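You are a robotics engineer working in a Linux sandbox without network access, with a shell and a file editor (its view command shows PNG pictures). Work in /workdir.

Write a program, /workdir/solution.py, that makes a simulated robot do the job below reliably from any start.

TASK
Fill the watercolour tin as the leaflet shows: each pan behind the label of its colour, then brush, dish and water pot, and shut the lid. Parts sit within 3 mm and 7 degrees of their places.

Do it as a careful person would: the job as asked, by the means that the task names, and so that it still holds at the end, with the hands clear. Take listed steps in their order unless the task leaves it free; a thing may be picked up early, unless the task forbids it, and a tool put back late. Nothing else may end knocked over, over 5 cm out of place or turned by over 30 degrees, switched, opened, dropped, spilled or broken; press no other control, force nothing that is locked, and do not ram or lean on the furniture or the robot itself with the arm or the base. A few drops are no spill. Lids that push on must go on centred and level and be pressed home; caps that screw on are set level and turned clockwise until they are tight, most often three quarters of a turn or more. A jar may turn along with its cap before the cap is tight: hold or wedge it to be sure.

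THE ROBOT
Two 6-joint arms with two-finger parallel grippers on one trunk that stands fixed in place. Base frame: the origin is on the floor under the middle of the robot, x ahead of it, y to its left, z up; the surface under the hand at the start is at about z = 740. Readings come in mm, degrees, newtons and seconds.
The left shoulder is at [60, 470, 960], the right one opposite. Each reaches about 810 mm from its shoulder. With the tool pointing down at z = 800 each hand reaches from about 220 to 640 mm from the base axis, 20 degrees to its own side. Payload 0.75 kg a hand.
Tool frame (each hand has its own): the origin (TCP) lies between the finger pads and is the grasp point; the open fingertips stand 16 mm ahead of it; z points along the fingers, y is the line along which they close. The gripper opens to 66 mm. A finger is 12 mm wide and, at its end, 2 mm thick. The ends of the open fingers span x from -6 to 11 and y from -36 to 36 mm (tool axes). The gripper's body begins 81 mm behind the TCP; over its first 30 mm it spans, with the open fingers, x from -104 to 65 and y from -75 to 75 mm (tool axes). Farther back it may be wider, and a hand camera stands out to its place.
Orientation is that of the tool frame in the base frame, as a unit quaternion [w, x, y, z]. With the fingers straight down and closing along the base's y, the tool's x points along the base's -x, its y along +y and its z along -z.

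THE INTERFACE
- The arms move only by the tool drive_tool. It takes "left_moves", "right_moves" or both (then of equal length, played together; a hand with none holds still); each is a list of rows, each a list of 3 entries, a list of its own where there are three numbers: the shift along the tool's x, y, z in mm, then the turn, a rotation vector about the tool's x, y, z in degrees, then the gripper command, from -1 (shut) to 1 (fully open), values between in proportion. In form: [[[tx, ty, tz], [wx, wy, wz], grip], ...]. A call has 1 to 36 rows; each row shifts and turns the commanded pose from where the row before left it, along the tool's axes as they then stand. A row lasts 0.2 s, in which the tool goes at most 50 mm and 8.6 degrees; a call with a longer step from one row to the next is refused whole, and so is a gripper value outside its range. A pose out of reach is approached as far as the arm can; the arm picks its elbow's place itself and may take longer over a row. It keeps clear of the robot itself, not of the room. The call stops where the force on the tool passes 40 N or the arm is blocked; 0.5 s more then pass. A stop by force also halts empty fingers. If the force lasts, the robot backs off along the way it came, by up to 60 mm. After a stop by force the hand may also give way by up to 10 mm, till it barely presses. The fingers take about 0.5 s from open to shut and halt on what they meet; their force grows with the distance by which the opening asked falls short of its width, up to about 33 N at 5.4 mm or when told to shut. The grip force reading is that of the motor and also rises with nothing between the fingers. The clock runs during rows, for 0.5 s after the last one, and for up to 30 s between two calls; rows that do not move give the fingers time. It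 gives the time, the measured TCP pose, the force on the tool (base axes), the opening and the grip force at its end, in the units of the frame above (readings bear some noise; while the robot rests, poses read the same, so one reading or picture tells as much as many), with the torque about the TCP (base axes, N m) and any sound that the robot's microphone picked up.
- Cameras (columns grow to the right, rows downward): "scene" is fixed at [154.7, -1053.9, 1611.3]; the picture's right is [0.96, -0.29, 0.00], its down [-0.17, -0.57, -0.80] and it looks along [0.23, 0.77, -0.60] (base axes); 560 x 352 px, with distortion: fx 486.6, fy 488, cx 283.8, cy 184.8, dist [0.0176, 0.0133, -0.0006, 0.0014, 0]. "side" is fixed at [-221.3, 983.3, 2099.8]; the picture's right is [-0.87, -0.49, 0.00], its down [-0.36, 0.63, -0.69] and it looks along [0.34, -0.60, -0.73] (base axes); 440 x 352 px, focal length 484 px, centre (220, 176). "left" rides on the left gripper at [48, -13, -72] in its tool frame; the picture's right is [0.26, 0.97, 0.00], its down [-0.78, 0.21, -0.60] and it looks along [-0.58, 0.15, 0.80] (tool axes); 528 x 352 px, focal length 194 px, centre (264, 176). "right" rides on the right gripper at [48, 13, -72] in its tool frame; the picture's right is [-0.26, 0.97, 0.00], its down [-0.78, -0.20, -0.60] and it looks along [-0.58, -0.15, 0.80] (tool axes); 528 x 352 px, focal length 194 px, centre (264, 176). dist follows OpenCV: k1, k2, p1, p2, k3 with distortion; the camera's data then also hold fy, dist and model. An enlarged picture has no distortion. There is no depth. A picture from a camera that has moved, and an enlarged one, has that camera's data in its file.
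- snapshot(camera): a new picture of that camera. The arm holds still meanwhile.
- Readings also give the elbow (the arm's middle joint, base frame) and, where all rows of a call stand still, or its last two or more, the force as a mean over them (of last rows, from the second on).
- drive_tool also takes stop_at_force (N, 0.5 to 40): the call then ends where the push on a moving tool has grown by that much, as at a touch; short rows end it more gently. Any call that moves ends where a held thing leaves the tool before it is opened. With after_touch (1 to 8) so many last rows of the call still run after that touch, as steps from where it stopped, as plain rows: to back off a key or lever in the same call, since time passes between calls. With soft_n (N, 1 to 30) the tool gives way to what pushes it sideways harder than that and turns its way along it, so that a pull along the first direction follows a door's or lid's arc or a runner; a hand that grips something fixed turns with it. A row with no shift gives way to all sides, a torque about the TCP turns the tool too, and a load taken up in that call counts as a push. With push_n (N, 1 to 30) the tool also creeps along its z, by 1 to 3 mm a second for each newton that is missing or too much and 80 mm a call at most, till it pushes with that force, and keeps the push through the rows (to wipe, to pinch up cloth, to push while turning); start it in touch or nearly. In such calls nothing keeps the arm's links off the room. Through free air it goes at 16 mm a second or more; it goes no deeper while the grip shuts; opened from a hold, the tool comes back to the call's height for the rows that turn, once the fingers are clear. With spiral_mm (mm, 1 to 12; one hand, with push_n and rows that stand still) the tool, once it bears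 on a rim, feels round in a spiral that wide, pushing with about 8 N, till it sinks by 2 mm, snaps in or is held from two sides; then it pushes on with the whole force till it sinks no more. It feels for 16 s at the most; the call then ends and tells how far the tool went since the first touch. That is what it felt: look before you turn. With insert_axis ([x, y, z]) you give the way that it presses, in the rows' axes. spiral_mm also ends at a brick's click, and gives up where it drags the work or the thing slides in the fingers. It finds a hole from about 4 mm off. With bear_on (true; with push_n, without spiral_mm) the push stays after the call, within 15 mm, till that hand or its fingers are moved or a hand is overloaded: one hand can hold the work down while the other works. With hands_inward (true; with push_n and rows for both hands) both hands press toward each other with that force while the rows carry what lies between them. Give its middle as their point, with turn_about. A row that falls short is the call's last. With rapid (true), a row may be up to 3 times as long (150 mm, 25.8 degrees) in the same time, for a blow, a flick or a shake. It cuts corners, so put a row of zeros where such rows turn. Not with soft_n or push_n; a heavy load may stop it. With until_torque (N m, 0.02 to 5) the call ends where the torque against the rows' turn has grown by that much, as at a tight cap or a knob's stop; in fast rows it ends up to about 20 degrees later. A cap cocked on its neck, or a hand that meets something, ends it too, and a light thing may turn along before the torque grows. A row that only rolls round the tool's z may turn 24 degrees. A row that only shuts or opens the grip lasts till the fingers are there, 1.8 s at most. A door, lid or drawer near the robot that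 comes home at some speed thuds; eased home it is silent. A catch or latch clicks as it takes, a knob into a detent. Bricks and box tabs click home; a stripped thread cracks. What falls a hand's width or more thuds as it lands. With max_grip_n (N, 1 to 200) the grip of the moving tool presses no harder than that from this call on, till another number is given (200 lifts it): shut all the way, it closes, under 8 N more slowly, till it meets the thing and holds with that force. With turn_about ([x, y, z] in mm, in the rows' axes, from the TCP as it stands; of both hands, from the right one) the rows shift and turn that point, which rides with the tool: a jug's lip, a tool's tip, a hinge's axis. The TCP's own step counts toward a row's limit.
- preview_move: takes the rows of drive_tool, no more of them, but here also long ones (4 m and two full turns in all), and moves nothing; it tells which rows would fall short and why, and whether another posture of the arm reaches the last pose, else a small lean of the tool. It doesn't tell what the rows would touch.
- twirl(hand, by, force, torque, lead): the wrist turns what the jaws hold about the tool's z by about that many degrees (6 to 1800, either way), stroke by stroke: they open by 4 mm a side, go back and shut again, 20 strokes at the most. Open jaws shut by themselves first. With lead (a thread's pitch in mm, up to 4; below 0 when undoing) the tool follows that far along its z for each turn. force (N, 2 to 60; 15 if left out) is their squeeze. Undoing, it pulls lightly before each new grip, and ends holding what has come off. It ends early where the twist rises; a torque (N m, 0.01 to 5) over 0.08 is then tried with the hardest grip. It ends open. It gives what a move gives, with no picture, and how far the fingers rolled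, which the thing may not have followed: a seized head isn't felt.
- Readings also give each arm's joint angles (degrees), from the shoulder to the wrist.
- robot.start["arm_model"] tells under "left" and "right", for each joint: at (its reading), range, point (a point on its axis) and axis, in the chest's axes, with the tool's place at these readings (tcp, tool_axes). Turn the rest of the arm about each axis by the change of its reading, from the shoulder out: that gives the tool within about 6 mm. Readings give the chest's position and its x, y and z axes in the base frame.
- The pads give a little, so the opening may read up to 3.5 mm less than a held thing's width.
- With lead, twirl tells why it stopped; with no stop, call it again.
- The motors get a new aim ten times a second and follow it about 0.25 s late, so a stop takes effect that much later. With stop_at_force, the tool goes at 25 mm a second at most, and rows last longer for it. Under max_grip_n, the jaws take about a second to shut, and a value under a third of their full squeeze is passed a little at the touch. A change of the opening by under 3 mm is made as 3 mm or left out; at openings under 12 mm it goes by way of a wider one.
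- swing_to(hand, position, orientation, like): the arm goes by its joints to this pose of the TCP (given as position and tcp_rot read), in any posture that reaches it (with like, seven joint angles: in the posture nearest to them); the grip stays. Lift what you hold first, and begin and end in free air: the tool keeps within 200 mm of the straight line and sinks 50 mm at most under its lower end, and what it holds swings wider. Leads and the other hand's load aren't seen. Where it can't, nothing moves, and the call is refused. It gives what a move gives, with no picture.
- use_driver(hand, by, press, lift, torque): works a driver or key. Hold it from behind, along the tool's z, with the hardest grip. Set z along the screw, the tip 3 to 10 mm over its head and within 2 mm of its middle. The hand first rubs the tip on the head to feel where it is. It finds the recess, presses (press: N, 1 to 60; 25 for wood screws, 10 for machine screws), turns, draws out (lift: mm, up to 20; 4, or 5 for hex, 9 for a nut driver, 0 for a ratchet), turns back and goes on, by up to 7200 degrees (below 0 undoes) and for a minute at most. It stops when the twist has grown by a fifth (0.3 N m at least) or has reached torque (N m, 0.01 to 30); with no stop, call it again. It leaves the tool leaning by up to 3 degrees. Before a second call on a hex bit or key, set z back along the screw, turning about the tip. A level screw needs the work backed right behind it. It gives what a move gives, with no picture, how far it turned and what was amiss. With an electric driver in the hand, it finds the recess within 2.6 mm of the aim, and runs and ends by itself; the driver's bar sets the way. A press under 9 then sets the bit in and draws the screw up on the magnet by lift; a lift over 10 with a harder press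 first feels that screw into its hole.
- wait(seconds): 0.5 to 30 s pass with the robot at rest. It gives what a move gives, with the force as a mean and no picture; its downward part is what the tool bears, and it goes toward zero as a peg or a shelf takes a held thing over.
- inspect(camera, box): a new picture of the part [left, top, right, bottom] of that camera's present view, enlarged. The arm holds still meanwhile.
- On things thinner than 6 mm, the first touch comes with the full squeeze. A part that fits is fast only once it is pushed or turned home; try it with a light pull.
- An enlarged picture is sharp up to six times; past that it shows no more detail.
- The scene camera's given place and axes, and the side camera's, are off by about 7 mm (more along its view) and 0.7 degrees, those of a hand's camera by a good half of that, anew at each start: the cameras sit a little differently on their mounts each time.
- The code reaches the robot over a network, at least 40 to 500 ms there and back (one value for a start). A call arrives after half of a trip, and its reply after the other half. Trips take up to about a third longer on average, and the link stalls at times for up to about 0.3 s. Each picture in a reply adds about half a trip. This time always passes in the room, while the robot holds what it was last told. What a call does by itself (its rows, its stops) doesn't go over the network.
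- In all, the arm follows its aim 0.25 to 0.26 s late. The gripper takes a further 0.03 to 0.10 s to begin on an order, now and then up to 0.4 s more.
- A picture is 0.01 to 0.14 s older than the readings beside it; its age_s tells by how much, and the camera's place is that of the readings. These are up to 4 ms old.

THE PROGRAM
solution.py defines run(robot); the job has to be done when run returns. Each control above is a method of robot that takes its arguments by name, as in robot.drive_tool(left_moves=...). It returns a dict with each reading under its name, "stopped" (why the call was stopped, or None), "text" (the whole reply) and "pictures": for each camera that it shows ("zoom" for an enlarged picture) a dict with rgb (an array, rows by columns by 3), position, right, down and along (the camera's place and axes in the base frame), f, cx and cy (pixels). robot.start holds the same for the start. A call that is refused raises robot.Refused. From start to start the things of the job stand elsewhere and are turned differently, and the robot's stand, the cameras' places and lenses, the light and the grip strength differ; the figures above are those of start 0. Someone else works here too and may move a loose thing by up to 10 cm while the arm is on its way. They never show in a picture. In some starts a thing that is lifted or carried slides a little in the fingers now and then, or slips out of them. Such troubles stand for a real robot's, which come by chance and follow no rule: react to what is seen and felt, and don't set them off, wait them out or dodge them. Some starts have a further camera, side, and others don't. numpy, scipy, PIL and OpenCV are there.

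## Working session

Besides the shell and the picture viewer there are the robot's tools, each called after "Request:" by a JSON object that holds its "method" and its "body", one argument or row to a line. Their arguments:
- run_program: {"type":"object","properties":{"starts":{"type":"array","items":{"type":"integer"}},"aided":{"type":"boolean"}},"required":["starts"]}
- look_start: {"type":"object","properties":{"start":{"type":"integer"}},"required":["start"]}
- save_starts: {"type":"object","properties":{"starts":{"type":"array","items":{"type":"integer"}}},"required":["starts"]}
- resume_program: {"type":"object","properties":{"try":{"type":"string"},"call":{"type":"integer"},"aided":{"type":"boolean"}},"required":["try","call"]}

Start 0 reads:
clock: 0.0
left_position: [370.2, 193.4, 1004.4]
left_tcp_rot: [-0.005, 0.0, 1.0, 0.004]
left_contact_force: [1.2, 0.2, 0.9]
left_ft_torque: [0.01, -0.01, 0.01]
left_opening: 65.9
left_grasp_force: 0.1
left_joint angles: [41.7, 12.0, 0.0, 85.1, 0.1, 83.7, 41.6]
left_elbow: [150.1, 389.9, 1241.1]
right_position: [279.4, -78.5, 1039.9]
right_tcp_rot: [-0.003, 0.0, 1.0, -0.003]
right_contact_force: [-0.1, -0.6, 0.4]
right_ft_torque: [-0.01, 0.01, -0.01]
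right_opening: 65.9
right_grasp_force: 0.1
right_joint angles: [60.7, 18.3, 0.0, 69.1, 0.1, 93.1, 60.6]
right_elbow: [134.2, -337.9, 1226.1]
chest position: [-0.2, -0.0, 960.1]
chest axes: [[1.0, 0.0, 0.0], [0.0, 1.0, 0.0], [0.0, 0.0, 1.0]]
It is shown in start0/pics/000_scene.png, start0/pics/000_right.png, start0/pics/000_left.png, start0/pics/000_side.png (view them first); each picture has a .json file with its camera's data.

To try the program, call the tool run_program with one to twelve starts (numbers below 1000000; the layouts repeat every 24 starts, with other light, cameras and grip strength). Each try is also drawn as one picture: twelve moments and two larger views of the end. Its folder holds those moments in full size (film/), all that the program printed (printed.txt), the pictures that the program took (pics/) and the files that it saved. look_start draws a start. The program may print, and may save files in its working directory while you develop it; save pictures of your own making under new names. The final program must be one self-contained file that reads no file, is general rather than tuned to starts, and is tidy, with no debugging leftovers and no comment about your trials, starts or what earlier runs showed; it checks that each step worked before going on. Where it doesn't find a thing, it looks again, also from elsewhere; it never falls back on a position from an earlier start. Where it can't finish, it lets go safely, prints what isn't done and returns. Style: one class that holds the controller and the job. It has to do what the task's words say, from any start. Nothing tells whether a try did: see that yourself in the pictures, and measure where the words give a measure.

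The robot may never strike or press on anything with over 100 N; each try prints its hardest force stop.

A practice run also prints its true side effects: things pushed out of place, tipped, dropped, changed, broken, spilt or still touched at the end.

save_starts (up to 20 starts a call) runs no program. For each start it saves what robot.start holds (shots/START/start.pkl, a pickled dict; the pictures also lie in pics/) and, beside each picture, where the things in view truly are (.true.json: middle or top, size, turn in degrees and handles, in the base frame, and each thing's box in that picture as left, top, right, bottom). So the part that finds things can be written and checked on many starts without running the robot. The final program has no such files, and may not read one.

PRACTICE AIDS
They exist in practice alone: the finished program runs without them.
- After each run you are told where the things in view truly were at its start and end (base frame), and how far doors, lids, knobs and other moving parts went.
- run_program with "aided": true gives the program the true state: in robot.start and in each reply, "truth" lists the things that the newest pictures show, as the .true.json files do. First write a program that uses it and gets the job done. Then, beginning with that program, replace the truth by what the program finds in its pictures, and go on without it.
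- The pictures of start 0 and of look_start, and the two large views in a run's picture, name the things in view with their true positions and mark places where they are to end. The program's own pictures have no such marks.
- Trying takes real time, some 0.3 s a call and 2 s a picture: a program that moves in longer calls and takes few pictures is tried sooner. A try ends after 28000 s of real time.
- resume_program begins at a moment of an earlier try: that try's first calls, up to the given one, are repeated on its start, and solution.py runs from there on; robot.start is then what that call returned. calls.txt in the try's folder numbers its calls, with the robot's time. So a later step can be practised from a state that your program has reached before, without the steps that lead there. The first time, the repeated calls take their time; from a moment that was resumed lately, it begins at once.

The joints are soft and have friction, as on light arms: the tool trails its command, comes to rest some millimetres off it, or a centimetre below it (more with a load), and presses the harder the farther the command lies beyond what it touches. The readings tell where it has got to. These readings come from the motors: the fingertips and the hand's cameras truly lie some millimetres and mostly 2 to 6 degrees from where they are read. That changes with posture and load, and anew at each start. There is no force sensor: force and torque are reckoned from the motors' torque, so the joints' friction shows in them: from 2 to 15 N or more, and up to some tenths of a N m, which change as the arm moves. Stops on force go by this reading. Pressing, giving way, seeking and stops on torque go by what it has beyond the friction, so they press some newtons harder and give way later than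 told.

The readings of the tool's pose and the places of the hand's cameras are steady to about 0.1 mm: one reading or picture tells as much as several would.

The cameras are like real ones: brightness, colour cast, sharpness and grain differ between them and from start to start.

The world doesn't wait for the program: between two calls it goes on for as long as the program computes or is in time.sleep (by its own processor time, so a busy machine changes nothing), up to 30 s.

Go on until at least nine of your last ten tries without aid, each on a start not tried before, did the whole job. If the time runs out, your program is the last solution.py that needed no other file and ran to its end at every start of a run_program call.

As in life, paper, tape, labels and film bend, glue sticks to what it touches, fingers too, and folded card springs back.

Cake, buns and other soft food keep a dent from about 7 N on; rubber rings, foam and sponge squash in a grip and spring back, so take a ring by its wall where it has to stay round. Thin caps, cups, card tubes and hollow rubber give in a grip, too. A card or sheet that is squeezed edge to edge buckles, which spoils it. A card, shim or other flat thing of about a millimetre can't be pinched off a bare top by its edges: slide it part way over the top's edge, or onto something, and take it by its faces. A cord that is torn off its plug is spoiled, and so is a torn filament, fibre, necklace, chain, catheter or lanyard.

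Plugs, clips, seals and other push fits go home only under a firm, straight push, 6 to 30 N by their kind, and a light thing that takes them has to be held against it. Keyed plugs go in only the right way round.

```bash
cd /workdir; ls -laR . | head -50; cat start0/pics/*.json | head -150; nproc; free -g; python3 -c "import cv2, scipy, numpy, sys; print(cv2.__version__, scipy.__version__, numpy.__version__, sys.version)"
```

```text
.:
total 16
drwxr-xr-x  4 agent agent 4096 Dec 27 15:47 .
drwxr-xr-x 22 root  root  4096 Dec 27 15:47 ..
drwxr-xr-x  2 agent agent 4096 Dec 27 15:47 pics
drwxr-xr-x  3 agent agent 4096 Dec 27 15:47 start0

./pics:
total 8
drwxr-xr-x 2 agent agent 4096 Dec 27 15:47 .
drwxr-xr-x 4 agent agent 4096 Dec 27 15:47 ..

./start0:
total 12
drwxr-xr-x 3 agent agent 4096 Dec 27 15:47 .
drwxr-xr-x 4 agent agent 4096 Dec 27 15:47 ..
drwxr-xr-x 2 agent agent 4096 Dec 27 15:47 pics

./start0/pics:
total 1176
drwxr-xr-x 2 agent agent   4096 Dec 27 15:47 .
drwxr-xr-x 3 agent agent   4096 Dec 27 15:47 ..
-rw-r--r-- 1 agent agent    194 Jan  1  1970 000_left.json
-rw-r--r-- 1 agent agent 286584 Jan  1  1970 000_left.png
-rw-r--r-- 1 agent agent    197 Jan  1  1970 000_right.json
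-rw-r--r-- 1 agent agent 307532 Jan  1  1970 000_right.png
-rw-r--r-- 1 agent agent    276 Jan  1  1970 000_scene.json
-rw-r--r-- 1 agent agent 304735 Jan  1  1970 000_scene.png
-rw-r--r-- 1 agent agent    197 Jan  1  1970 000_side.json
-rw-r--r-- 1 agent agent 273391 Jan  1  1970 000_side.png
{"position": [322.4, 180.0, 1077.5], "right": [-0.2554, 0.9667, 0.0098], "down": [0.7822, 0.2007, 0.59], "along": [0.5684, 0.1584, -0.8074], "f": 194.0, "cx": 264.0, "cy": 176.0, "age_s": 0.108}{"position": [230.7, -66.1, 1112.6], "right": [0.256, 0.9666, -0.0079], "down": [0.7784, -0.2013, 0.5946], "along": [0.5732, -0.1583, -0.8039], "f": 194.0, "cx": 264.0, "cy": 176.0, "age_s": 0.106}{"position": [154.7, -1053.9, 1611.3], "right": [0.9572, -0.2894, 0.0], "down": [-0.1723, -0.5698, -0.8035], "along": [0.2325, 0.7691, -0.5953], "f": 486.6, "cx": 283.8, "cy": 184.8, "fy": 488.0, "dist": [0.0176, 0.0133, -0.0006, 0.0014, 0], "model": "radial", "age_s": 0.101}{"position": [-221.3, 983.3, 2099.8], "right": [-0.871, -0.4914, 0.0], "down": [-0.3575, 0.6338, -0.6859], "along": [0.3371, -0.5974, -0.7277], "f": 483.6, "cx": 220.0, "cy": 176.0, "age_s": 0.114}2
               total        used        free      shared  buff/cache   available
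Mem:               3           0           3           0           0           3
Swap:              0           0           0
4.12.0 1.16.1 2.3.5 3.13.15 (main, Aug  5 2026, 12:25:43) [GCC 15.3.0]
```

View /workdir/start0/pics/000_scene.png

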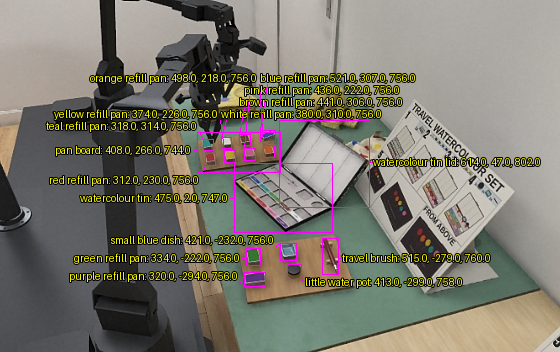

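View /workdir/start0/pics/000_right.png

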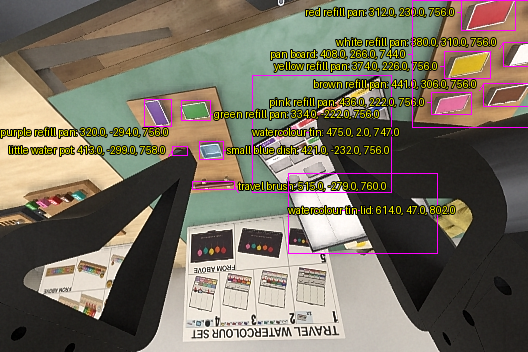

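View /workdir/start0/pics/000_left.png

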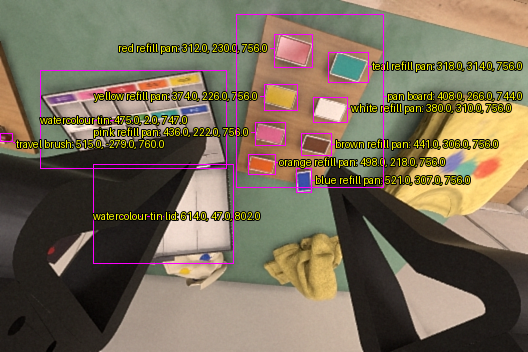

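View /workdir/start0/pics/000_side.png

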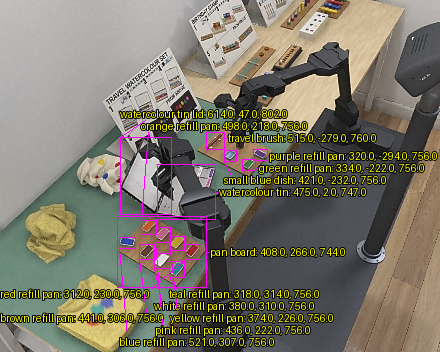

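Request:
{"method": "save_starts", "body": {
  "starts": [0,1,2,3,4,5,6,7,8,9,10,11,12,13,14,15,16,17,18,19]
}}

```text
shots/0: start.pkl, pics/000_scene.true.json, pics/000_right.true.json, pics/000_left.true.json, pics/000_side.true.json
shots/1: start.pkl, pics/000_scene.true.json, pics/000_right.true.json, pics/000_left.true.json, pics/000_side.true.json
shots/2: start.pkl, pics/000_scene.true.json, pics/000_right.true.json, pics/000_left.true.json, pics/000_side.true.json
shots/3: start.pkl, pics/000_scene.true.json, pics/000_right.true.json, pics/000_left.true.json, pics/000_side.true.json
shots/4: start.pkl, pics/000_scene.true.json, pics/000_right.true.json, pics/000_left.true.json, pics/000_side.true.json
shots/5: start.pkl, pics/000_scene.true.json, pics/000_right.true.json, pics/000_left.true.json, pics/000_side.true.json
shots/6: start.pkl, pics/000_scene.true.json, pics/000_right.true.json, pics/000_left.true.json, pics/000_side.true.json
shots/7: start.pkl, pics/000_scene.true.json, pics/000_right.true.json, pics/000_left.true.json, pics/000_side.true.json
shots/8: start.pkl, pics/000_scene.true.json, pics/000_right.true.json, pics/000_left.true.json, pics/000_side.true.json
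shots/9: start.pkl, pics/000_scene.true.json, pics/000_right.true.json, pics/000_left.true.json, pics/000_side.true.json
shots/10: start.pkl, pics/000_scene.true.json, pics/000_right.true.json, pics/000_left.true.json, pics/000_side.true.json
shots/11: start.pkl, pics/000_scene.true.json, pics/000_right.true.json, pics/000_left.true.json, pics/000_side.true.json
shots/12: start.pkl, pics/000_scene.true.json, pics/000_right.true.json, pics/000_left.true.json, pics/000_side.true.json
shots/13: start.pkl, pics/000_scene.true.json, pics/000_right.true.json, pics/000_left.true.json, pics/000_side.true.json
shots/14: start.pkl, pics/000_scene.true.json, pics/000_right.true.json, pics/000_left.true.json, pics/000_side.true.json
shots/15: start.pkl, pics/000_scene.true.json, pics/000_right.true.json, pics/000_left.true.json, pics/000_side.true.json
shots/16: start.pkl, pics/000_scene.true.json, pics/000_right.true.json, pics/000_left.true.json, pics/000_side.true.json
shots/17: start.pkl, pics/000_scene.true.json, pics/000_right.true.json, pics/000_left.true.json, pics/000_side.true.json
shots/18: start.pkl, pics/000_scene.true.json, pics/000_right.true.json, pics/000_left.true.json, pics/000_side.true.json
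shots/19: start.pkl, pics/000_scene.true.json, pics/000_right.true.json, pics/000_left.true.json, pics/000_side.true.json
```

Request:
{"method": "look_start", "body": {
  "start": 1
}}

```text
clock: 0.0
left_position: [323.5, 144.2, 1053.0]
left_tcp_rot: [-0.003, 0.0, 1.0, 0.004]
left_contact_force: [-0.5, -0.3, 0.3]
left_ft_torque: [-0.01, -0.03, -0.01]
left_opening: 66.1
left_grasp_force: 0.1
left_joint angles: [51.0, 12.1, 0.0, 75.6, 0.0, 92.9, 50.9]
left_elbow: [136.0, 375.9, 1240.9]
right_position: [340.7, -98.0, 1003.9]
right_tcp_rot: [-0.003, -0.001, 1.0, -0.005]
right_contact_force: [-0.4, -0.2, 0.4]
right_ft_torque: [-0.01, -0.02, 0.02]
right_opening: 66.1
right_grasp_force: 0.1
right_joint angles: [53.0, 22.2, 0.0, 70.0, -0.1, 88.6, 52.9]
right_elbow: [161.0, -335.0, 1215.0]
chest position: [-0.0, 0.1, 959.9]
chest axes: [[1.0, 0.0, 0.0], [0.0, 1.0, 0.0], [0.0, 0.0, 1.0]]
pictures: runs/002_start1/pics/000_scene.png, runs/002_start1/pics/000_right.png, runs/002_start1/pics/000_left.png, runs/002_start1/pics/000_side.png
```

```bash
cd /workdir; ls shots/0/pics; cat shots/0/pics/000_scene.true.json; echo; python3 -c "
import pickle
s=pickle.load(open('shots/0/start.pkl','rb'))
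for k,v in s.items():
    if k=='pictures':
        for c,p in v.items(): print(c,{a:(b if a!='rgb' else b.shape) for a,b in p.items()})
    else: print(k,':',v)
"
```

```text
000_left.json
000_left.png
000_left.true.json
000_right.json
000_right.png
000_right.true.json
000_scene.json
000_scene.png
000_scene.true.json
000_side.json
000_side.png
000_side.true.json
{"time_s": 0.0, "things": [{"name": "watercolour tin", "centre": [475.0, 2.0, 747.0], "size": [262.0, 158.0, 14.0], "yaw": -72.0, "tilt": 0, "foot_top_z": [740.0, 754.0], "box": [234, 163, 332, 232]}, {"name": "teal refill pan", "centre": [318.0, 314.0, 756.0], "size": [47.0, 28.0, 14.0], "yaw": -94.0, "tilt": 0, "foot_top_z": [749.0, 763.0], "box": [203, 139, 213, 150]}, {"name": "red refill pan", "centre": [312.0, 230.0, 756.0], "size": [47.0, 28.0, 14.0], "yaw": -94.0, "tilt": 0, "foot_top_z": [749.0, 763.0], "box": [205, 153, 215, 165]}, {"name": "white refill pan", "centre": [380.0, 310.0, 756.0], "size": [47.0, 28.0, 14.0], "yaw": -94.0, "tilt": 0, "foot_top_z": [749.0, 763.0], "box": [221, 137, 231, 148]}, {"name": "yellow refill pan", "centre": [374.0, 226.0, 756.0], "size": [47.0, 28.0, 14.0], "yaw": -94.0, "tilt": 0, "foot_top_z": [749.0, 763.0], "box": [224, 150, 235, 162]}, {"name": "brown refill pan", "centre": [441.0, 306.0, 756.0], "size": [47.0, 28.0, 14.0], "yaw": -94.0, "tilt": 0, "foot_top_z": [749.0, 763.0], "box": [239, 134, 250, 145]}, {"name": "pink refill pan", "centre": [436.0, 222.0, 756.0], "size": [47.0, 28.0, 14.0], "yaw": -94.0, "tilt": 0, "foot_top_z": [749.0, 763.0], "box": [244, 148, 255, 160]}, {"name": "blue refill pan", "centre": [521.0, 307.0, 756.0], "size": [47.0, 28.0, 14.0], "yaw": -160.0, "tilt": 0, "foot_top_z": [749.0, 763.0], "box": [260, 130, 275, 141]}, {"name": "orange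 refill pan", "centre": [498.0, 218.0, 756.0], "size": [47.0, 28.0, 14.0], "yaw": -94.0, "tilt": 0, "foot_top_z": [749.0, 763.0], "box": [263, 145, 274, 157]}, {"name": "green refill pan", "centre": [334.0, -222.0, 756.0], "size": [47.0, 28.0, 14.0], "yaw": -96.0, "tilt": 0, "foot_top_z": [749.0, 763.0], "box": [246, 248, 260, 265]}, {"name": "purple refill pan", "centre": [320.0, -294.0, 756.0], "size": [47.0, 28.0, 14.0], "yaw": -7.0, "tilt": 0, "foot_top_z": [749.0, 763.0], "box": [244, 272, 265, 286]}, {"name": "travel brush", "centre": [515.0, -279.0, 760.0], "size": [12.0, 12.0, 120.0], "yaw": -5.0, "tilt": 90, "foot_top_z": [754.0, 766.0], "box": [322, 238, 338, 274]}, {"name": "small blue dish", "centre": [421.0, -232.0, 756.0], "size": [44.0, 34.0, 15.0], "yaw": -96.0, "tilt": 0, "foot_top_z": [749.0, 764.0], "box": [280, 243, 296, 260]}, {"name": "little water pot", "centre": [413.0, -299.0, 758.0], "size": [32.0, 32.0, 19.0], "yaw": 73.0, "tilt": 0, "foot_top_z": [749.0, 768.0], "box": [287, 264, 301, 279]}, {"name": "pan board", "centre": [408.0, 266.0, 744.0], "size": [175.0, 250.0, 9.0], "yaw": -94.0, "tilt": 0, "foot_top_z": [740.0, 749.0], "box": [197, 132, 280, 172]}, {"name": "watercolour tin lid", "centre": [614.0, 47.0, 802.0], "handles": [[665.0, 63.0, 865.0]], "moves": "turns", "axis": [-0.31, 0.95, 0.0], "pivot": [551.0, 26.0, 754.0], "now": 135.0, "shut_open": [0.0, 135.0], "box": [279, 120, 369, 207]}]}
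stopped : None
text : clock: 0.0
left_position: [370.2, 193.4, 1004.4]
left_tcp_rot: [-0.005, 0.0, 1.0, 0.004]
left_contact_force: [1.2, 0.2, 0.9]
left_ft_torque: [0.01, -0.01, 0.01]
left_opening: 65.9
left_grasp_force: 0.1
left_joint angles: [41.7, 12.0, 0.0, 85.1, 0.1, 83.7, 41.6]
left_elbow: [150.1, 389.9, 1241.1]
right_position: [279.4, -78.5, 1039.9]
right_tcp_rot: [-0.003, 0.0, 1.0, -0.003]
right_contact_force: [-0.1, -0.6, 0.4]
right_ft_torque: [-0.01, 0.01, -0.01]
right_opening: 65.9
right_grasp_force: 0.1
right_joint angles: [60.7, 18.3, 0.0, 69.1, 0.1, 93.1, 60.6]
right_elbow: [134.2, -337.9, 1226.1]
chest position: [-0.2, -0.0, 960.1]
chest axes: [[1.0, 0.0, 0.0], [0.0, 1.0, 0.0], [0.0, 0.0, 1.0]]
clock : 0.0
left_position : [370.2, 193.4, 1004.4]
left_tcp_rot : [-0.005, 0.0, 1.0, 0.004]
left_contact_force : [1.2, 0.2, 0.9]
left_ft_torque : [0.01, -0.01, 0.01]
left_opening : 65.9
left_grasp_force : 0.1
left_joint angles : [41.7, 12.0, 0.0, 85.1, 0.1, 83.7, 41.6]
left_elbow : [150.1, 389.9, 1241.1]
right_position : [279.4, -78.5, 1039.9]
right_tcp_rot : [-0.003, 0.0, 1.0, -0.003]
right_contact_force : [-0.1, -0.6, 0.4]
right_ft_torque : [-0.01, 0.01, -0.01]
right_opening : 65.9
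right_grasp_force : 0.1
right_joint angles : [60.7, 18.3, 0.0, 69.1, 0.1, 93.1, 60.6]
right_elbow : [134.2, -337.9, 1226.1]
chest position : [-0.2, -0.0, 960.1]
chest axes : [[1.0, 0.0, 0.0], [0.0, 1.0, 0.0], [0.0, 0.0, 1.0]]
scene {'position': array([  154.7, -1053.9,  1611.3]), 'right': array([ 0.9572, -0.2894,  0.    ]), 'down': array([-0.1723, -0.5698, -0.8035]), 'along': array([ 0.2325,  0.7691, -0.5953]), 'f': 486.6, 'cx': 283.8, 'cy': 184.8, 'fy': 488.0, 'dist': array([ 0.0176,  0.0133, -0.0006,  0.0014,  0.    ]), 'model': 'radial', 'age_s': 0.101, 'rgb': (352, 560, 3)}
right {'position': array([ 230.7,  -66.1, 1112.6]), 'right': array([ 0.256 ,  0.9666, -0.0079]), 'down': array([ 0.7784, -0.2013,  0.5946]), 'along': array([ 0.5732, -0.1583, -0.8039]), 'f': 194.0, 'cx': 264.0, 'cy': 176.0, 'age_s': 0.106, 'rgb': (352, 528, 3)}
left {'position': array([ 322.4,  180. , 1077.5]), 'right': array([-0.2554,  0.9667,  0.0098]), 'down': array([0.7822, 0.2007, 0.59  ]), 'along': array([ 0.5684,  0.1584, -0.8074]), 'f': 194.0, 'cx': 264.0, 'cy': 176.0, 'age_s': 0.108, 'rgb': (352, 528, 3)}
side {'position': array([-221.3,  983.3, 2099.8]), 'right': array([-0.871 , -0.4914,  0.    ]), 'down': array([-0.3575,  0.6338, -0.6859]), 'along': array([ 0.3371, -0.5974, -0.7277]), 'f': 483.6, 'cx': 220.0, 'cy': 176.0, 'age_s': 0.114, 'rgb': (352, 440, 3)}
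arm_model : {'left': {'at': [41.66, 11.99, 0.0, 85.08, 0.1, 83.72, 41.58], 'range': [[-175.0, 175.0], [-104.0, 70.0], [0.0, 0.0], [2.0, 178.0], [-175.0, 175.0], [-105.0, 126.0], [-175.0, 175.0]], 'point': [[60.0, 470.0, -48.0], [60.0, 470.0, 0.0], [60.0, 470.0, 0.0], [150.1, 389.8, 281.1], [298.4, 257.9, 256.4], [372.5, 192.0, 244.1], [371.3, 192.8, 139.4]], 'axis': [[0.0, 0.0, -1.0], [0.6647, 0.7471, 0.0], [0.0, 0.0, 0.0], [0.6647, 0.7471, 0.0], [-0.7414, 0.6596, 0.1232], [0.6645, 0.7473, -0.0017], [0.0115, -0.0079, 0.9999]], 'slides': [False, False, False, False, False, False, False], 'tcp': [370.3, 193.5, 44.4], 'tool_axes': [[-0.9999, 0.0004, 0.0107], [0.0005, 1.0, 0.0079], [-0.0107, 0.0079, -0.9999]]}, 'right': {'at': [60.7, 18.33, 0.0, 69.07, 0.11, 93.05, 60.64], 'range': [[-175.0, 175.0], [-104.0, 70.0], [0.0, 0.0], [2.0, 178.0], [-175.0, 175.0], [-105.0, 126.0], [-175.0, 175.0]], 'point': [[60.0, -470.0, -48.1], [60.0, -470.0, 0.0], [60.0, -470.0, 0.0], [133.8, -338.4, 266.0], [231.6, -164.2, 275.1], [280.5, -77.1, 279.6], [279.9, -77.7, 174.9]], 'axis': [[0.0, 0.0, 1.0], [-0.8721, 0.4894, 0.0], [0.0, 0.0, 0.0], [-0.8721, 0.4894, 0.0], [0.4889, 0.8712, 0.0453], [-0.8721, 0.4893, 0.002], [-0.0057, -0.006, -1.0]], 'slides': [False, False, False, False, False, False, False], 'tcp': [279.5, -78.3, 79.9], 'tool_axes': [[-1.0, -0.0003, 0.0049], [-0.0003, 1.0, -0.006], [-0.0049, -0.006, -1.0]]}}
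```

View /workdir/runs/002_start1/pics/000_scene.png

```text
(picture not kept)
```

```bash
cd /workdir; cat > tab.py <<'E'
import json,glob,pickle
for s in range(20):
    T={}
    for f in glob.glob(f'shots/{s}/pics/*.true.json'):
        for t in json.load(open(f))['things']: T[t['name']]=t
    st=pickle.load(open(f'shots/{s}/start.pkl','rb'))
    print('---',s,list(st['pictures']),st['left_position'],st['right_position'], st['chest position'])
    print('; '.join(f"{n.replace(' refill pan','')} {t['centre'][0]:.0f},{t['centre'][1]:.0f},{t['centre'][2]:.0f} y{t.get('yaw',t.get('now'))} {t.get('size') if ('tin' in n or 'board' in n or 'teal' in n) else ''}" for n,t in sorted(T.items())))
E
python3 tab.py
python3 -c "
import cv2
for c in ['left','right','scene']:
    im=cv2.imread(f'shots/0/pics/000_{c}.png'); cv2.imwrite(f'pics/s0_{c}.png',cv2.resize(im,None,fx=2.6,fy=2.6,interpolation=cv2.INTER_CUBIC))
"
```

```text
--- 0 ['scene', 'right', 'left', 'side'] [370.2, 193.4, 1004.4] [279.4, -78.5, 1039.9] [-0.2, -0.0, 960.1]
blue 521,307,756 y-160.0 ; brown 441,306,756 y-94.0 ; green 334,-222,756 y-96.0 ; little water pot 413,-299,758 y73.0 ; orange 498,218,756 y-94.0 ; pan board 408,266,744 y-94.0 [175.0, 250.0, 9.0]; pink 436,222,756 y-94.0 ; purple 320,-294,756 y-7.0 ; red 312,230,756 y-94.0 ; small blue dish 421,-232,756 y-96.0 ; teal 318,314,756 y-94.0 [47.0, 28.0, 14.0]; travel brush 515,-279,760 y-5.0 ; watercolour tin 475,2,747 y-72.0 [262.0, 158.0, 14.0]; watercolour tin lid 614,47,802 y135.0 None; white 380,310,756 y-94.0 ; yellow 374,226,756 y-94.0 
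--- 1 ['scene', 'right', 'left', 'side'] [323.5, 144.2, 1053.0] [340.7, -98.0, 1003.9] [-0.0, 0.1, 959.9]
blue 476,324,756 y-88.0 ; brown 414,322,756 y-88.0 ; brush board 397,-262,749 y-92.0 [175.0, 250.0, 19.0]; green 305,-217,756 y-92.0 ; little water pot 397,-318,758 y117.0 ; orange 479,240,756 y-88.0 ; pink 417,238,756 y-88.0 ; purple 304,-314,756 y69.0 ; red 282,216,756 y-62.0 ; small blue dish 393,-220,756 y-92.0 ; teal 290,318,756 y-88.0 [47.0, 28.0, 14.0]; travel brush 490,-260,760 y-1.0 ; watercolour tin 413,-17,747 y-86.0 [262.0, 158.0, 14.0]; watercolour tin lid 559,-6,802 y135.0 None; white 352,320,756 y-88.0 ; yellow 355,236,756 y-88.0 
--- 2 ['scene', 'right', 'left', 'side'] [425.7, 291.1, 1012.9] [345.2, -76.5, 984.3] [0.1, 0.1, 960.1]
blue 537,367,756 y-89.0 ; brown 475,366,756 y-89.0 ; brush board 407,-223,749 y-80.0 [175.0, 250.0, 19.0]; green 308,-180,756 y43.0 ; little water pot 409,-265,758 y-80.0 ; orange 538,283,756 y-89.0 ; pan board 444,323,744 y-89.0 [175.0, 250.0, 9.0]; pink 476,282,756 y-89.0 ; purple 328,-274,756 y-70.0 ; red 352,280,756 y-89.0 ; small blue dish 409,-167,756 y-86.0 ; teal 351,364,756 y-89.0 [47.0, 28.0, 14.0]; travel brush 497,-202,760 y11.0 ; watercolour tin 435,37,747 y-86.0 [262.0, 158.0, 14.0]; white 413,365,756 y-89.0 ; yellow 414,281,756 y-89.0 
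--- 3 ['scene', 'right', 'left', 'side'] [371.7, 193.1, 1030.8] [340.0, -98.3, 1031.4] [-0.2, -0.0, 959.9]
blue 579,309,756 y-87.0 ; brown 517,305,756 y-87.0 ; green 373,-216,756 y-93.0 ; little water pot 457,-304,758 y-93.0 ; orange 580,242,756 y10.0 ; pan board 488,261,744 y-87.0 [175.0, 250.0, 9.0]; pink 522,221,756 y-87.0 ; purple 369,-300,756 y-93.0 ; red 398,214,756 y-87.0 ; small blue dish 471,-208,756 y155.0 ; teal 393,298,756 y-87.0 [47.0, 28.0, 14.0]; travel brush 557,-262,760 y-2.0 ; watercolour tin 425,-3,747 y-100.0 [262.0, 158.0, 14.0]; watercolour tin lid 569,-30,802 y135.0 None; white 446,299,756 y98.0 ; yellow 460,218,756 y-87.0 
--- 4 ['scene', 'right', 'left', 'side'] [351.2, 45.8, 1003.5] [343.2, -320.7, 1060.5] [0.0, -0.1, 959.9]
blue 527,131,756 y-53.0 ; brown 452,137,756 y-103.0 ; brush board 481,-412,749 y-93.0 [175.0, 250.0, 19.0]; green 391,-366,756 y-93.0 ; little water pot 461,-438,758 y-100.0 ; orange 493,42,756 y-103.0 ; pan board 412,104,744 y-103.0 [175.0, 250.0, 9.0]; pink 433,56,756 y-103.0 ; purple 386,-449,756 y-93.0 ; red 312,84,756 y-103.0 ; small blue dish 479,-370,756 y-93.0 ; teal 317,168,756 y-55.0 [47.0, 28.0, 14.0]; travel brush 574,-412,760 y-2.0 ; watercolour tin 435,-159,747 y-88.0 [262.0, 158.0, 14.0]; white 392,152,756 y-103.0 ; yellow 373,70,756 y-103.0 
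--- 5 ['scene', 'right', 'left', 'side'] [371.0, 192.0, 977.2] [335.6, -112.2, 1019.1] [0.1, 0.1, 960.0]
blue 495,324,756 y-77.0 ; brown 435,310,756 y-77.0 ; brush board 464,-279,749 y-90.0 [175.0, 250.0, 19.0]; green 354,-222,756 y-176.0 ; little water pot 459,-321,758 y-90.0 ; orange 515,243,756 y-77.0 ; pan board 415,262,744 y-77.0 [175.0, 250.0, 9.0]; pink 454,228,756 y-77.0 ; purple 371,-321,756 y-90.0 ; red 334,199,756 y-77.0 ; small blue dish 458,-237,756 y-90.0 ; teal 314,281,756 y-77.0 [47.0, 28.0, 14.0]; travel brush 557,-273,760 y1.0 ; watercolour tin 496,-10,747 y-85.0 [262.0, 158.0, 14.0]; white 365,312,756 y3.0 ; yellow 394,214,756 y-77.0 
--- 6 ['scene', 'right', 'left', 'side'] [380.2, 174.3, 987.5] [316.9, -158.6, 1062.8] [-0.0, -0.2, 960.0]
blue 503,314,756 y-90.0 ; brown 441,314,756 y-90.0 ; brush board 446,-265,749 y-86.0 [175.0, 250.0, 19.0]; green 351,-228,756 y-86.0 ; little water pot 444,-307,758 y-86.0 ; orange 500,214,756 y132.0 ; pan board 411,272,744 y-90.0 [175.0, 250.0, 9.0]; pink 442,230,756 y-90.0 ; purple 356,-312,756 y-86.0 ; red 318,230,756 y-90.0 ; small blue dish 457,-240,756 y157.0 ; teal 317,314,756 y-90.0 [47.0, 28.0, 14.0]; travel brush 539,-254,760 y5.0 ; watercolour tin 485,0,747 y-105.0 [262.0, 158.0, 14.0]; white 379,314,756 y-90.0 ; yellow 380,230,756 y-90.0 
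--- 7 ['scene', 'right', 'left', 'side'] [324.8, 141.5, 1014.6] [333.2, -118.7, 999.1] [0.3, -0.1, 959.9]
blue 621,277,756 y-59.0 ; brown 555,302,756 y-97.0 ; brush board 534,-271,749 y-94.0 [175.0, 250.0, 19.0]; green 457,-209,756 y41.0 ; little water pot 526,-312,758 y-94.0 ; orange 607,211,756 y-97.0 ; pan board 519,264,744 y-97.0 [175.0, 250.0, 9.0]; pink 545,218,756 y-97.0 ; purple 451,-322,756 y175.0 ; red 422,233,756 y-97.0 ; small blue dish 532,-228,756 y-94.0 ; teal 432,316,756 y-97.0 [47.0, 28.0, 14.0]; travel brush 627,-272,760 y-3.0 ; watercolour tin 480,-5,747 y-95.0 [262.0, 158.0, 14.0]; white 493,309,756 y-97.0 ; yellow 484,226,756 y-97.0 
--- 8 ['scene', 'right', 'left', 'side'] [352.3, 37.8, 1033.9] [420.2, -377.8, 982.6] [0.1, 0.1, 959.8]
blue 514,182,756 y-85.0 ; brown 456,190,756 y27.0 ; brush board 427,-415,749 y-85.0 [175.0, 250.0, 19.0]; green 330,-382,756 y-85.0 ; little water pot 438,-468,758 y139.0 ; orange 522,98,756 y-85.0 ; pan board 426,131,744 y-85.0 [175.0, 250.0, 9.0]; pink 461,92,756 y-85.0 ; purple 338,-465,756 y-85.0 ; red 337,80,756 y-85.0 ; small blue dish 435,-387,756 y141.0 ; teal 329,164,756 y-85.0 [47.0, 28.0, 14.0]; travel brush 519,-401,760 y6.0 ; watercolour tin 446,-154,747 y-84.0 [262.0, 158.0, 14.0]; white 391,170,756 y-85.0 ; yellow 399,86,756 y-85.0 
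--- 9 ['scene', 'right', 'left', 'side'] [383.1, 167.2, 985.9] [312.0, -166.5, 1063.5] [-0.2, -0.1, 960.0]
blue 554,276,756 y-80.0 ; brown 493,265,756 y-80.0 ; green 379,-289,756 y-86.0 ; little water pot 485,-367,758 y144.0 ; orange 569,194,756 y-80.0 ; pan board 470,218,744 y-80.0 [175.0, 250.0, 9.0]; pink 509,183,756 y-80.0 ; purple 385,-373,756 y-86.0 ; red 387,160,756 y-80.0 ; small blue dish 461,-263,756 y-57.0 ; teal 371,243,756 y-80.0 [47.0, 28.0, 14.0]; travel brush 567,-313,760 y5.0 ; watercolour tin 416,-57,747 y-94.0 [262.0, 158.0, 14.0]; watercolour tin lid 561,-66,802 y135.0 None; white 432,254,756 y-80.0 ; yellow 443,187,756 y122.0 
--- 10 ['scene', 'right', 'left', 'side'] [315.8, 161.2, 1076.4] [261.6, -123.8, 1078.4] [0.1, -0.0, 959.9]
blue 569,300,756 y-89.0 ; brown 507,299,756 y-89.0 ; brush board 466,-261,749 y-93.0 [175.0, 250.0, 19.0]; green 375,-213,756 y-93.0 ; little water pot 458,-303,758 y-93.0 ; orange 570,216,756 y-89.0 ; pan board 476,257,744 y-89.0 [175.0, 250.0, 9.0]; pink 508,215,756 y-89.0 ; purple 370,-297,756 y-93.0 ; red 384,213,756 y-89.0 ; small blue dish 456,-201,756 y-135.0 ; teal 383,297,756 y-89.0 [47.0, 28.0, 14.0]; travel brush 559,-261,760 y-2.0 ; watercolour tin 507,-8,747 y-86.0 [262.0, 158.0, 14.0]; white 445,298,756 y-89.0 ; yellow 436,214,756 y-58.0 
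--- 11 ['scene', 'right', 'left', 'side'] [326.8, 136.9, 1018.1] [420.9, -257.9, 1006.6] [0.2, 0.0, 960.1]
blue 556,264,756 y-95.0 ; brown 494,270,756 y-95.0 ; brush board 431,-313,749 y-85.0 [175.0, 250.0, 19.0]; green 334,-280,756 y-85.0 ; little water pot 442,-366,758 y-108.0 ; orange 566,168,756 y-63.0 ; pan board 459,231,744 y-95.0 [175.0, 250.0, 9.0]; pink 476,174,756 y84.0 ; purple 342,-363,756 y-85.0 ; red 363,198,756 y-95.0 ; small blue dish 422,-272,756 y-85.0 ; teal 355,267,756 y52.0 [47.0, 28.0, 14.0]; travel brush 523,-299,760 y6.0 ; watercolour tin 412,-51,747 y-83.0 [262.0, 158.0, 14.0]; white 433,276,756 y-95.0 ; yellow 425,192,756 y-95.0 
--- 12 ['scene', 'right', 'left', 'side'] [337.3, 247.8, 1059.1] [342.8, -88.7, 970.8] [-0.0, 0.1, 959.9]
blue 574,336,756 y122.0 ; brown 519,358,756 y-93.0 ; brush board 524,-225,749 y-101.0 [175.0, 250.0, 19.0]; green 454,-146,756 y-46.0 ; little water pot 522,-250,758 y64.0 ; orange 576,270,756 y-93.0 ; pink 514,274,756 y-93.0 ; purple 424,-248,756 y-101.0 ; red 395,288,756 y33.0 ; small blue dish 527,-183,756 y-101.0 ; teal 395,365,756 y-93.0 [47.0, 28.0, 14.0]; travel brush 616,-238,760 y-10.0 ; watercolour tin 460,55,747 y-114.0 [262.0, 158.0, 14.0]; watercolour tin lid 594,-4,802 y135.0 None; white 457,361,756 y-93.0 ; yellow 452,277,756 y-93.0 
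--- 13 ['scene', 'right', 'left', 'side'] [337.7, 106.5, 990.3] [365.2, -203.7, 971.2] [-0.2, 0.0, 960.0]
blue 523,200,756 y-91.0 ; brown 461,202,756 y-91.0 ; brush board 427,-367,749 y-94.0 [175.0, 250.0, 19.0]; green 337,-319,756 y-94.0 ; little water pot 419,-408,758 y-94.0 ; orange 521,116,756 y-91.0 ; pan board 429,161,744 y-91.0 [175.0, 250.0, 9.0]; pink 459,118,756 y-91.0 ; purple 312,-408,756 y161.0 ; red 336,121,756 y-91.0 ; small blue dish 408,-341,756 y79.0 ; teal 338,205,756 y-91.0 [47.0, 28.0, 14.0]; travel brush 520,-368,760 y-3.0 ; watercolour tin 465,-99,747 y-113.0 [262.0, 158.0, 14.0]; white 401,220,756 y-153.0 ; yellow 388,125,756 y-12.0 
--- 14 ['scene', 'right', 'left', 'side'] [325.1, 140.3, 1040.8] [334.4, -116.9, 1054.5] [-0.0, -0.2, 959.9]
blue 554,321,756 y-34.0 ; brown 484,306,756 y-88.0 ; brush board 446,-260,749 y-87.0 [175.0, 250.0, 19.0]; green 367,-211,756 y-110.0 ; little water pot 443,-303,758 y-87.0 ; orange 548,224,756 y-88.0 ; pan board 454,263,744 y-88.0 [175.0, 250.0, 9.0]; pink 486,222,756 y-88.0 ; purple 355,-307,756 y-87.0 ; red 362,218,756 y-88.0 ; small blue dish 439,-219,756 y-87.0 ; teal 360,302,756 y-88.0 [47.0, 28.0, 14.0]; travel brush 539,-251,760 y4.0 ; watercolour tin 480,-5,747 y-79.0 [262.0, 158.0, 14.0]; white 422,304,756 y-88.0 ; yellow 424,220,756 y-88.0 
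--- 15 ['scene', 'right', 'left', 'side'] [350.3, 229.0, 1038.0] [334.0, -117.7, 993.5] [-0.1, 0.0, 960.2]
blue 510,338,756 y171.0 ; brown 452,355,756 y-93.0 ; brush board 406,-226,749 y-89.0 [175.0, 250.0, 19.0]; green 313,-185,756 y-89.0 ; little water pot 415,-280,758 y-91.0 ; orange 510,268,756 y-93.0 ; pink 448,271,756 y-93.0 ; purple 324,-281,756 y179.0 ; red 324,276,756 y-93.0 ; small blue dish 398,-204,756 y145.0 ; teal 310,360,756 y21.0 [47.0, 28.0, 14.0]; travel brush 499,-220,760 y2.0 ; watercolour tin 403,54,747 y-110.0 [262.0, 158.0, 14.0]; watercolour tin lid 540,5,802 y135.0 None; white 390,357,756 y-93.0 ; yellow 386,274,756 y-93.0 
--- 16 ['scene', 'right', 'left', 'side'] [403.3, 251.0, 989.1] [339.4, -100.1, 1029.9] [0.1, -0.1, 960.0]
blue 511,357,756 y136.0 ; brown 436,332,756 y-81.0 ; brush board 465,-263,749 y-91.0 [175.0, 250.0, 19.0]; green 373,-219,756 y-91.0 ; little water pot 459,-305,758 y-91.0 ; orange 524,249,756 y81.0 ; pan board 412,285,744 y-81.0 [175.0, 250.0, 9.0]; pink 449,249,756 y-81.0 ; purple 369,-290,756 y121.0 ; red 313,240,756 y-45.0 ; small blue dish 461,-221,756 y-91.0 ; teal 314,312,756 y-81.0 [47.0, 28.0, 14.0]; travel brush 558,-260,760 y0.0 ; watercolour tin 489,6,747 y-74.0 [262.0, 158.0, 14.0]; white 375,322,756 y-81.0 ; yellow 388,239,756 y-81.0 
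--- 17 ['scene', 'right', 'left', 'side'] [389.3, 153.4, 983.5] [365.0, -204.5, 1009.2] [-0.0, 0.2, 960.0]
blue 565,284,756 y-88.0 ; brown 494,291,756 y-47.0 ; brush board 456,-326,749 y-93.0 [175.0, 250.0, 19.0]; green 365,-279,756 y-93.0 ; little water pot 449,-368,758 y-93.0 ; orange 568,200,756 y-88.0 ; pan board 474,238,744 y-88.0 [175.0, 250.0, 9.0]; pink 506,197,756 y-88.0 ; purple 361,-363,756 y-93.0 ; red 382,192,756 y-88.0 ; small blue dish 453,-284,756 y-93.0 ; teal 368,291,756 y-100.0 [47.0, 28.0, 14.0]; travel brush 549,-326,760 y-2.0 ; watercolour tin 460,-65,747 y-83.0 [262.0, 158.0, 14.0]; white 441,279,756 y-88.0 ; yellow 444,195,756 y-88.0 
--- 18 ['scene', 'right', 'left', 'side'] [309.6, 171.7, 1060.6] [346.3, -73.2, 1004.9] [-0.2, 0.2, 960.0]
blue 515,357,756 y-7.0 ; brown 461,367,756 y-82.0 ; brush board 404,-209,749 y-94.0 [175.0, 250.0, 19.0]; green 314,-160,756 y-94.0 ; little water pot 395,-250,758 y-94.0 ; orange 533,291,756 y-82.0 ; pink 472,283,756 y-82.0 ; purple 308,-244,756 y-94.0 ; red 349,267,756 y-82.0 ; small blue dish 420,-182,756 y176.0 ; teal 338,350,756 y-82.0 [47.0, 28.0, 14.0]; travel brush 497,-211,760 y-3.0 ; watercolour tin 448,57,747 y-91.0 [262.0, 158.0, 14.0]; watercolour tin lid 594,55,802 y135.0 None; white 399,358,756 y-82.0 ; yellow 410,275,756 y-82.0 
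--- 19 ['scene', 'right', 'left', 'side'] [323.3, 144.7, 1042.9] [318.8, -154.5, 1043.5] [-0.2, -0.1, 960.4]
blue 534,310,756 y-98.0 ; brown 473,319,756 y-98.0 ; brush board 453,-276,749 y-97.0 [175.0, 250.0, 19.0]; green 366,-222,756 y-97.0 ; little water pot 443,-317,758 y-97.0 ; orange 522,227,756 y-98.0 ; pan board 436,281,744 y-98.0 [175.0, 250.0, 9.0]; pink 461,236,756 y-98.0 ; purple 355,-306,756 y-97.0 ; red 340,237,756 y-5.0 ; small blue dish 465,-252,756 y-24.0 ; teal 350,336,756 y-98.0 [47.0, 28.0, 14.0]; travel brush 546,-283,760 y-6.0 ; watercolour tin 463,-5,747 y-85.0 [262.0, 158.0, 14.0]; white 411,327,756 y-98.0 ; yellow 399,244,756 y-98.0 
```

View /workdir/pics/s0_right.png

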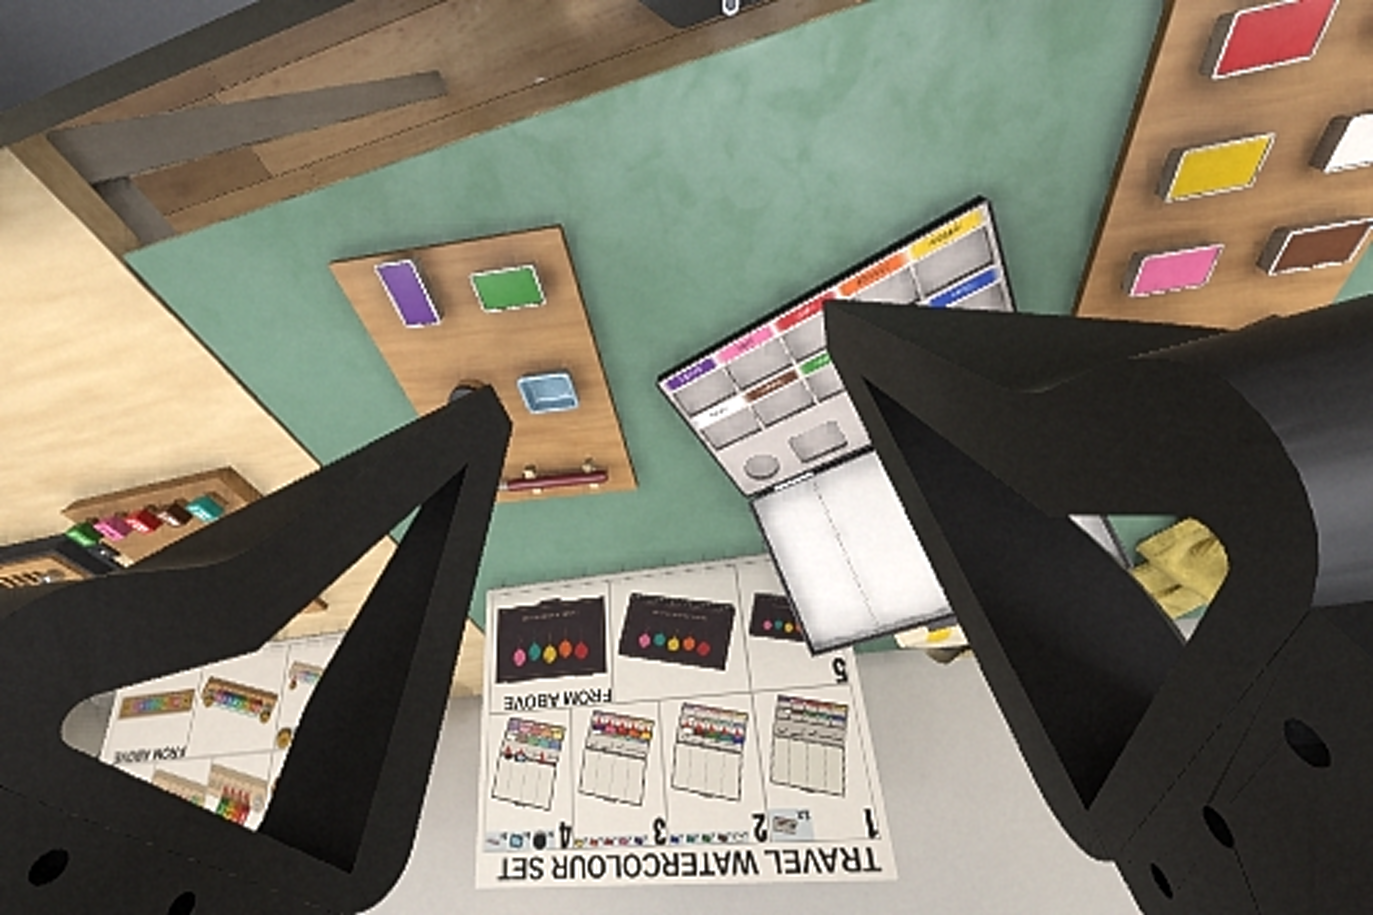

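```bash
cd /workdir; cat > solution.py <<'E'
import numpy as np, time
from scipy.spatial.transform import Rotation as Rot
def run(robot):
    r=robot.inspect(camera='right',box=[175,200,355,350]); print(r['text']); print({k:v for k,v in r['pictures']['zoom'].items() if k!='rgb'}, r['pictures']['zoom']['rgb'].shape)
    r=robot.inspect(camera='right',box=[180,262,268,330])
    r=robot.inspect(camera='right',box=[255,260,343,330])
    r=robot.inspect(camera='right',box=[180,215,268,280])
    r=robot.inspect(camera='scene',box=[350,100,540,300])
    r=robot.inspect(camera='scene',box=[230,110,375,240])
    r=robot.inspect(camera='scene',box=[230,225,360,315])
    r=robot.drive_tool(left_moves=[[[0,0,-10],[0,0,0],1]]*3); print(r['text']); print(list(r['pictures']), list(r))
    r=robot.drive_tool(left_moves=[[[0,0,0],[0,0,0],1]]*3); print(r['text'])
    r=robot.drive_tool(left_moves=[[[0,0,10],[0,0,0],1]]*3); print(r['text'])
    r=robot.preview_move(left_moves=[[[0,0,300],[0,0,0],1],[[-500,0,0],[0,0,0],1]]); print(r)
    r=robot.snapshot(camera='left'); print(r['text'])
E
```

```text
(no output)
```

Request:
{"method": "run_program", "body": {
  "starts": [0],
  "aided": true
}}

```text
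start 0: the program ran to its end; ended at 11 s after 12 calls; force stops 0; side effects: none; picture: runs/003_start0/film.png
truly, at the start (base frame, mm): watercolour tin middle [475.0, 2.0, 747.0], turned -72.0 degrees; teal refill pan middle [318.0, 314.0, 756.0], turned -94.0 degrees; red refill pan middle [312.0, 230.0, 756.0], turned -94.0 degrees; white refill pan middle [380.0, 310.0, 756.0], turned -94.0 degrees; yellow refill pan middle [374.0, 226.0, 756.0], turned -94.0 degrees; brown refill pan middle [441.0, 306.0, 756.0], turned -94.0 degrees; pink refill pan middle [436.0, 222.0, 756.0], turned -94.0 degrees; blue refill pan middle [521.0, 307.0, 756.0], turned -160.0 degrees; orange refill pan middle [498.0, 218.0, 756.0], turned -94.0 degrees; green refill pan middle [334.0, -222.0, 756.0], turned -96.0 degrees; purple refill pan middle [320.0, -294.0, 756.0], turned -7.0 degrees; travel brush middle [515.0, -279.0, 760.0], turned -5.0 degrees; small blue dish middle [421.0, -232.0, 756.0], turned -96.0 degrees; little water pot middle [413.0, -299.0, 758.0], turned 73.0 degrees; pan board middle [408.0, 266.0, 744.0], turned -94.0 degrees; watercolour tin lid middle [614.0, 47.0, 802.0], turned to 135.0 degrees (shut 0.0, open 135.0)
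truly, at the end (base frame, mm): watercolour tin middle [475.0, 2.0, 747.0], turned -72.0 degrees; teal refill pan middle [318.0, 314.0, 756.0], turned -94.0 degrees; red refill pan middle [312.0, 230.0, 756.0], turned -94.0 degrees; white refill pan middle [380.0, 310.0, 756.0], turned -94.0 degrees; yellow refill pan middle [374.0, 226.0, 756.0], turned -94.0 degrees; brown refill pan middle [441.0, 306.0, 756.0], turned -94.0 degrees; pink refill pan middle [436.0, 222.0, 756.0], turned -94.0 degrees; blue refill pan middle [521.0, 307.0, 756.0], turned -160.0 degrees; orange refill pan middle [498.0, 218.0, 756.0], turned -94.0 degrees; green refill pan middle [334.0, -222.0, 756.0], turned -96.0 degrees; purple refill pan middle [320.0, -294.0, 756.0], turned -7.0 degrees; travel brush middle [515.0, -279.0, 760.0], turned -5.0 degrees; small blue dish middle [421.0, -232.0, 756.0], turned -96.0 degrees; little water pot middle [413.0, -299.0, 758.0], turned 73.0 degrees; pan board middle [408.0, 266.0, 744.0], turned -94.0 degrees; watercolour tin lid middle [614.0, 47.0, 802.0], turned to 135.0 degrees (shut 0.0, open 135.0)
truly, parts that move: watercolour tin lid turns from 0 (shut) to 135 (open) degrees: 135 at the start, 135 to 135 on the way, 135 at the end
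nd 0.0 degrees; no clear posture reaches the last pose from here)', 'truth': [{'name': 'watercolour tin', 'centre': [475.0, 2.0, 747.0], 'size': [262.0, 158.0, 14.0], 'yaw': -72.0, 'tilt': 0, 'foot_top_z': [740.0, 754.0]}, {'name': 'teal refill pan', 'centre': [318.0, 314.0, 756.0], 'size': [47.0, 28.0, 14.0], 'yaw': -94.0, 'tilt': 0, 'foot_top_z': [749.0, 763.0]}, {'name': 'red refill pan', 'centre': [312.0, 230.0, 756.0], 'size': [47.0, 28.0, 14.0], 'yaw': -94.0, 'tilt': 0, 'foot_top_z': [749.0, 763.0]}, {'name': 'white refill pan', 'centre': [380.0, 310.0, 756.0], 'size': [47.0, 28.0, 14.0], 'yaw': -94.0, 'tilt': 0, 'foot_top_z': [749.0, 763.0]}, {'name': 'yellow refill pan', 'centre': [374.0, 226.0, 756.0], 'size': [47.0, 28.0, 14.0], 'yaw': -94.0, 'tilt': 0, 'foot_top_z': [749.0, 763.0]}, {'name': 'brown refill pan', 'centre': [441.0, 306.0, 756.0], 'size': [47.0, 28.0, 14.0], 'yaw': -94.0, 'tilt': 0, 'foot_top_z': [749.0, 763.0]}, {'name': 'pink refill pan', 'centre': [436.0, 222.0, 756.0], 'size': [47.0, 28.0, 14.0], 'yaw': -94.0, 'tilt': 0, 'foot_top_z': [749.0, 763.0]}, {'name': 'blue refill pan', 'centre': [521.0, 307.0, 756.0], 'size': [47.0, 28.0, 14.0], 'yaw': -160.0, 'tilt': 0, 'foot_top_z': [749.0, 763.0]}, {'name': 'orange refill pan', 'centre': [498.0, 218.0, 756.0], 'size': [47.0, 28.0, 14.0], 'yaw': -94.0, 'tilt': 0, 'foot_top_z': [749.0, 763.0]}, {'name': 'green refill pan', 'centre': [334.0, -222.0, 756.0], 'size': [47.0, 28.0, 14.0], 'yaw': -96.0, 'tilt': 0, 'foot_top_z': [749.0, 763.0]}, {'name': 'purple refill pan', 'centre': [320.0, -294.0, 756.0], 'size': [47.0, 28.0, 14.0], 'yaw': -7.0, 'tilt': 0, 'foot_top_z': [749.0, 763.0]}, {'name': 'travel brush', 'centre': [515.0, -279.0, 760.0], 'size': [12.0, 12.0, 120.0], 'yaw': -5.0, 'tilt': 90, 'foot_top_z':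 [754.0, 766.0]}, {'name': 'small blue dish', 'centre': [421.0, -232.0, 756.0], 'size': [44.0, 34.0, 15.0], 'yaw': -96.0, 'tilt': 0, 'foot_top_z': [749.0, 764.0]}, {'name': 'little water pot', 'centre': [413.0, -299.0, 758.0], 'size': [32.0, 32.0, 19.0], 'yaw': 73.0, 'tilt': 0, 'foot_top_z': [749.0, 768.0]}, {'name': 'pan board', 'centre': [408.0, 266.0, 744.0], 'size': [175.0, 250.0, 9.0], 'yaw': -94.0, 'tilt': 0, 'foot_top_z': [740.0, 749.0]}, {'name': 'watercolour tin lid', 'centre': [614.0, 47.0, 802.0], 'handles': [[665.0, 63.0, 865.0]], 'moves': 'turns', 'axis': [-0.31, 0.95, 0.0], 'pivot': [551.0, 26.0, 754.0], 'now': 135.0, 'shut_open': [0.0, 135.0]}], 'pictures': {}}
taken
```

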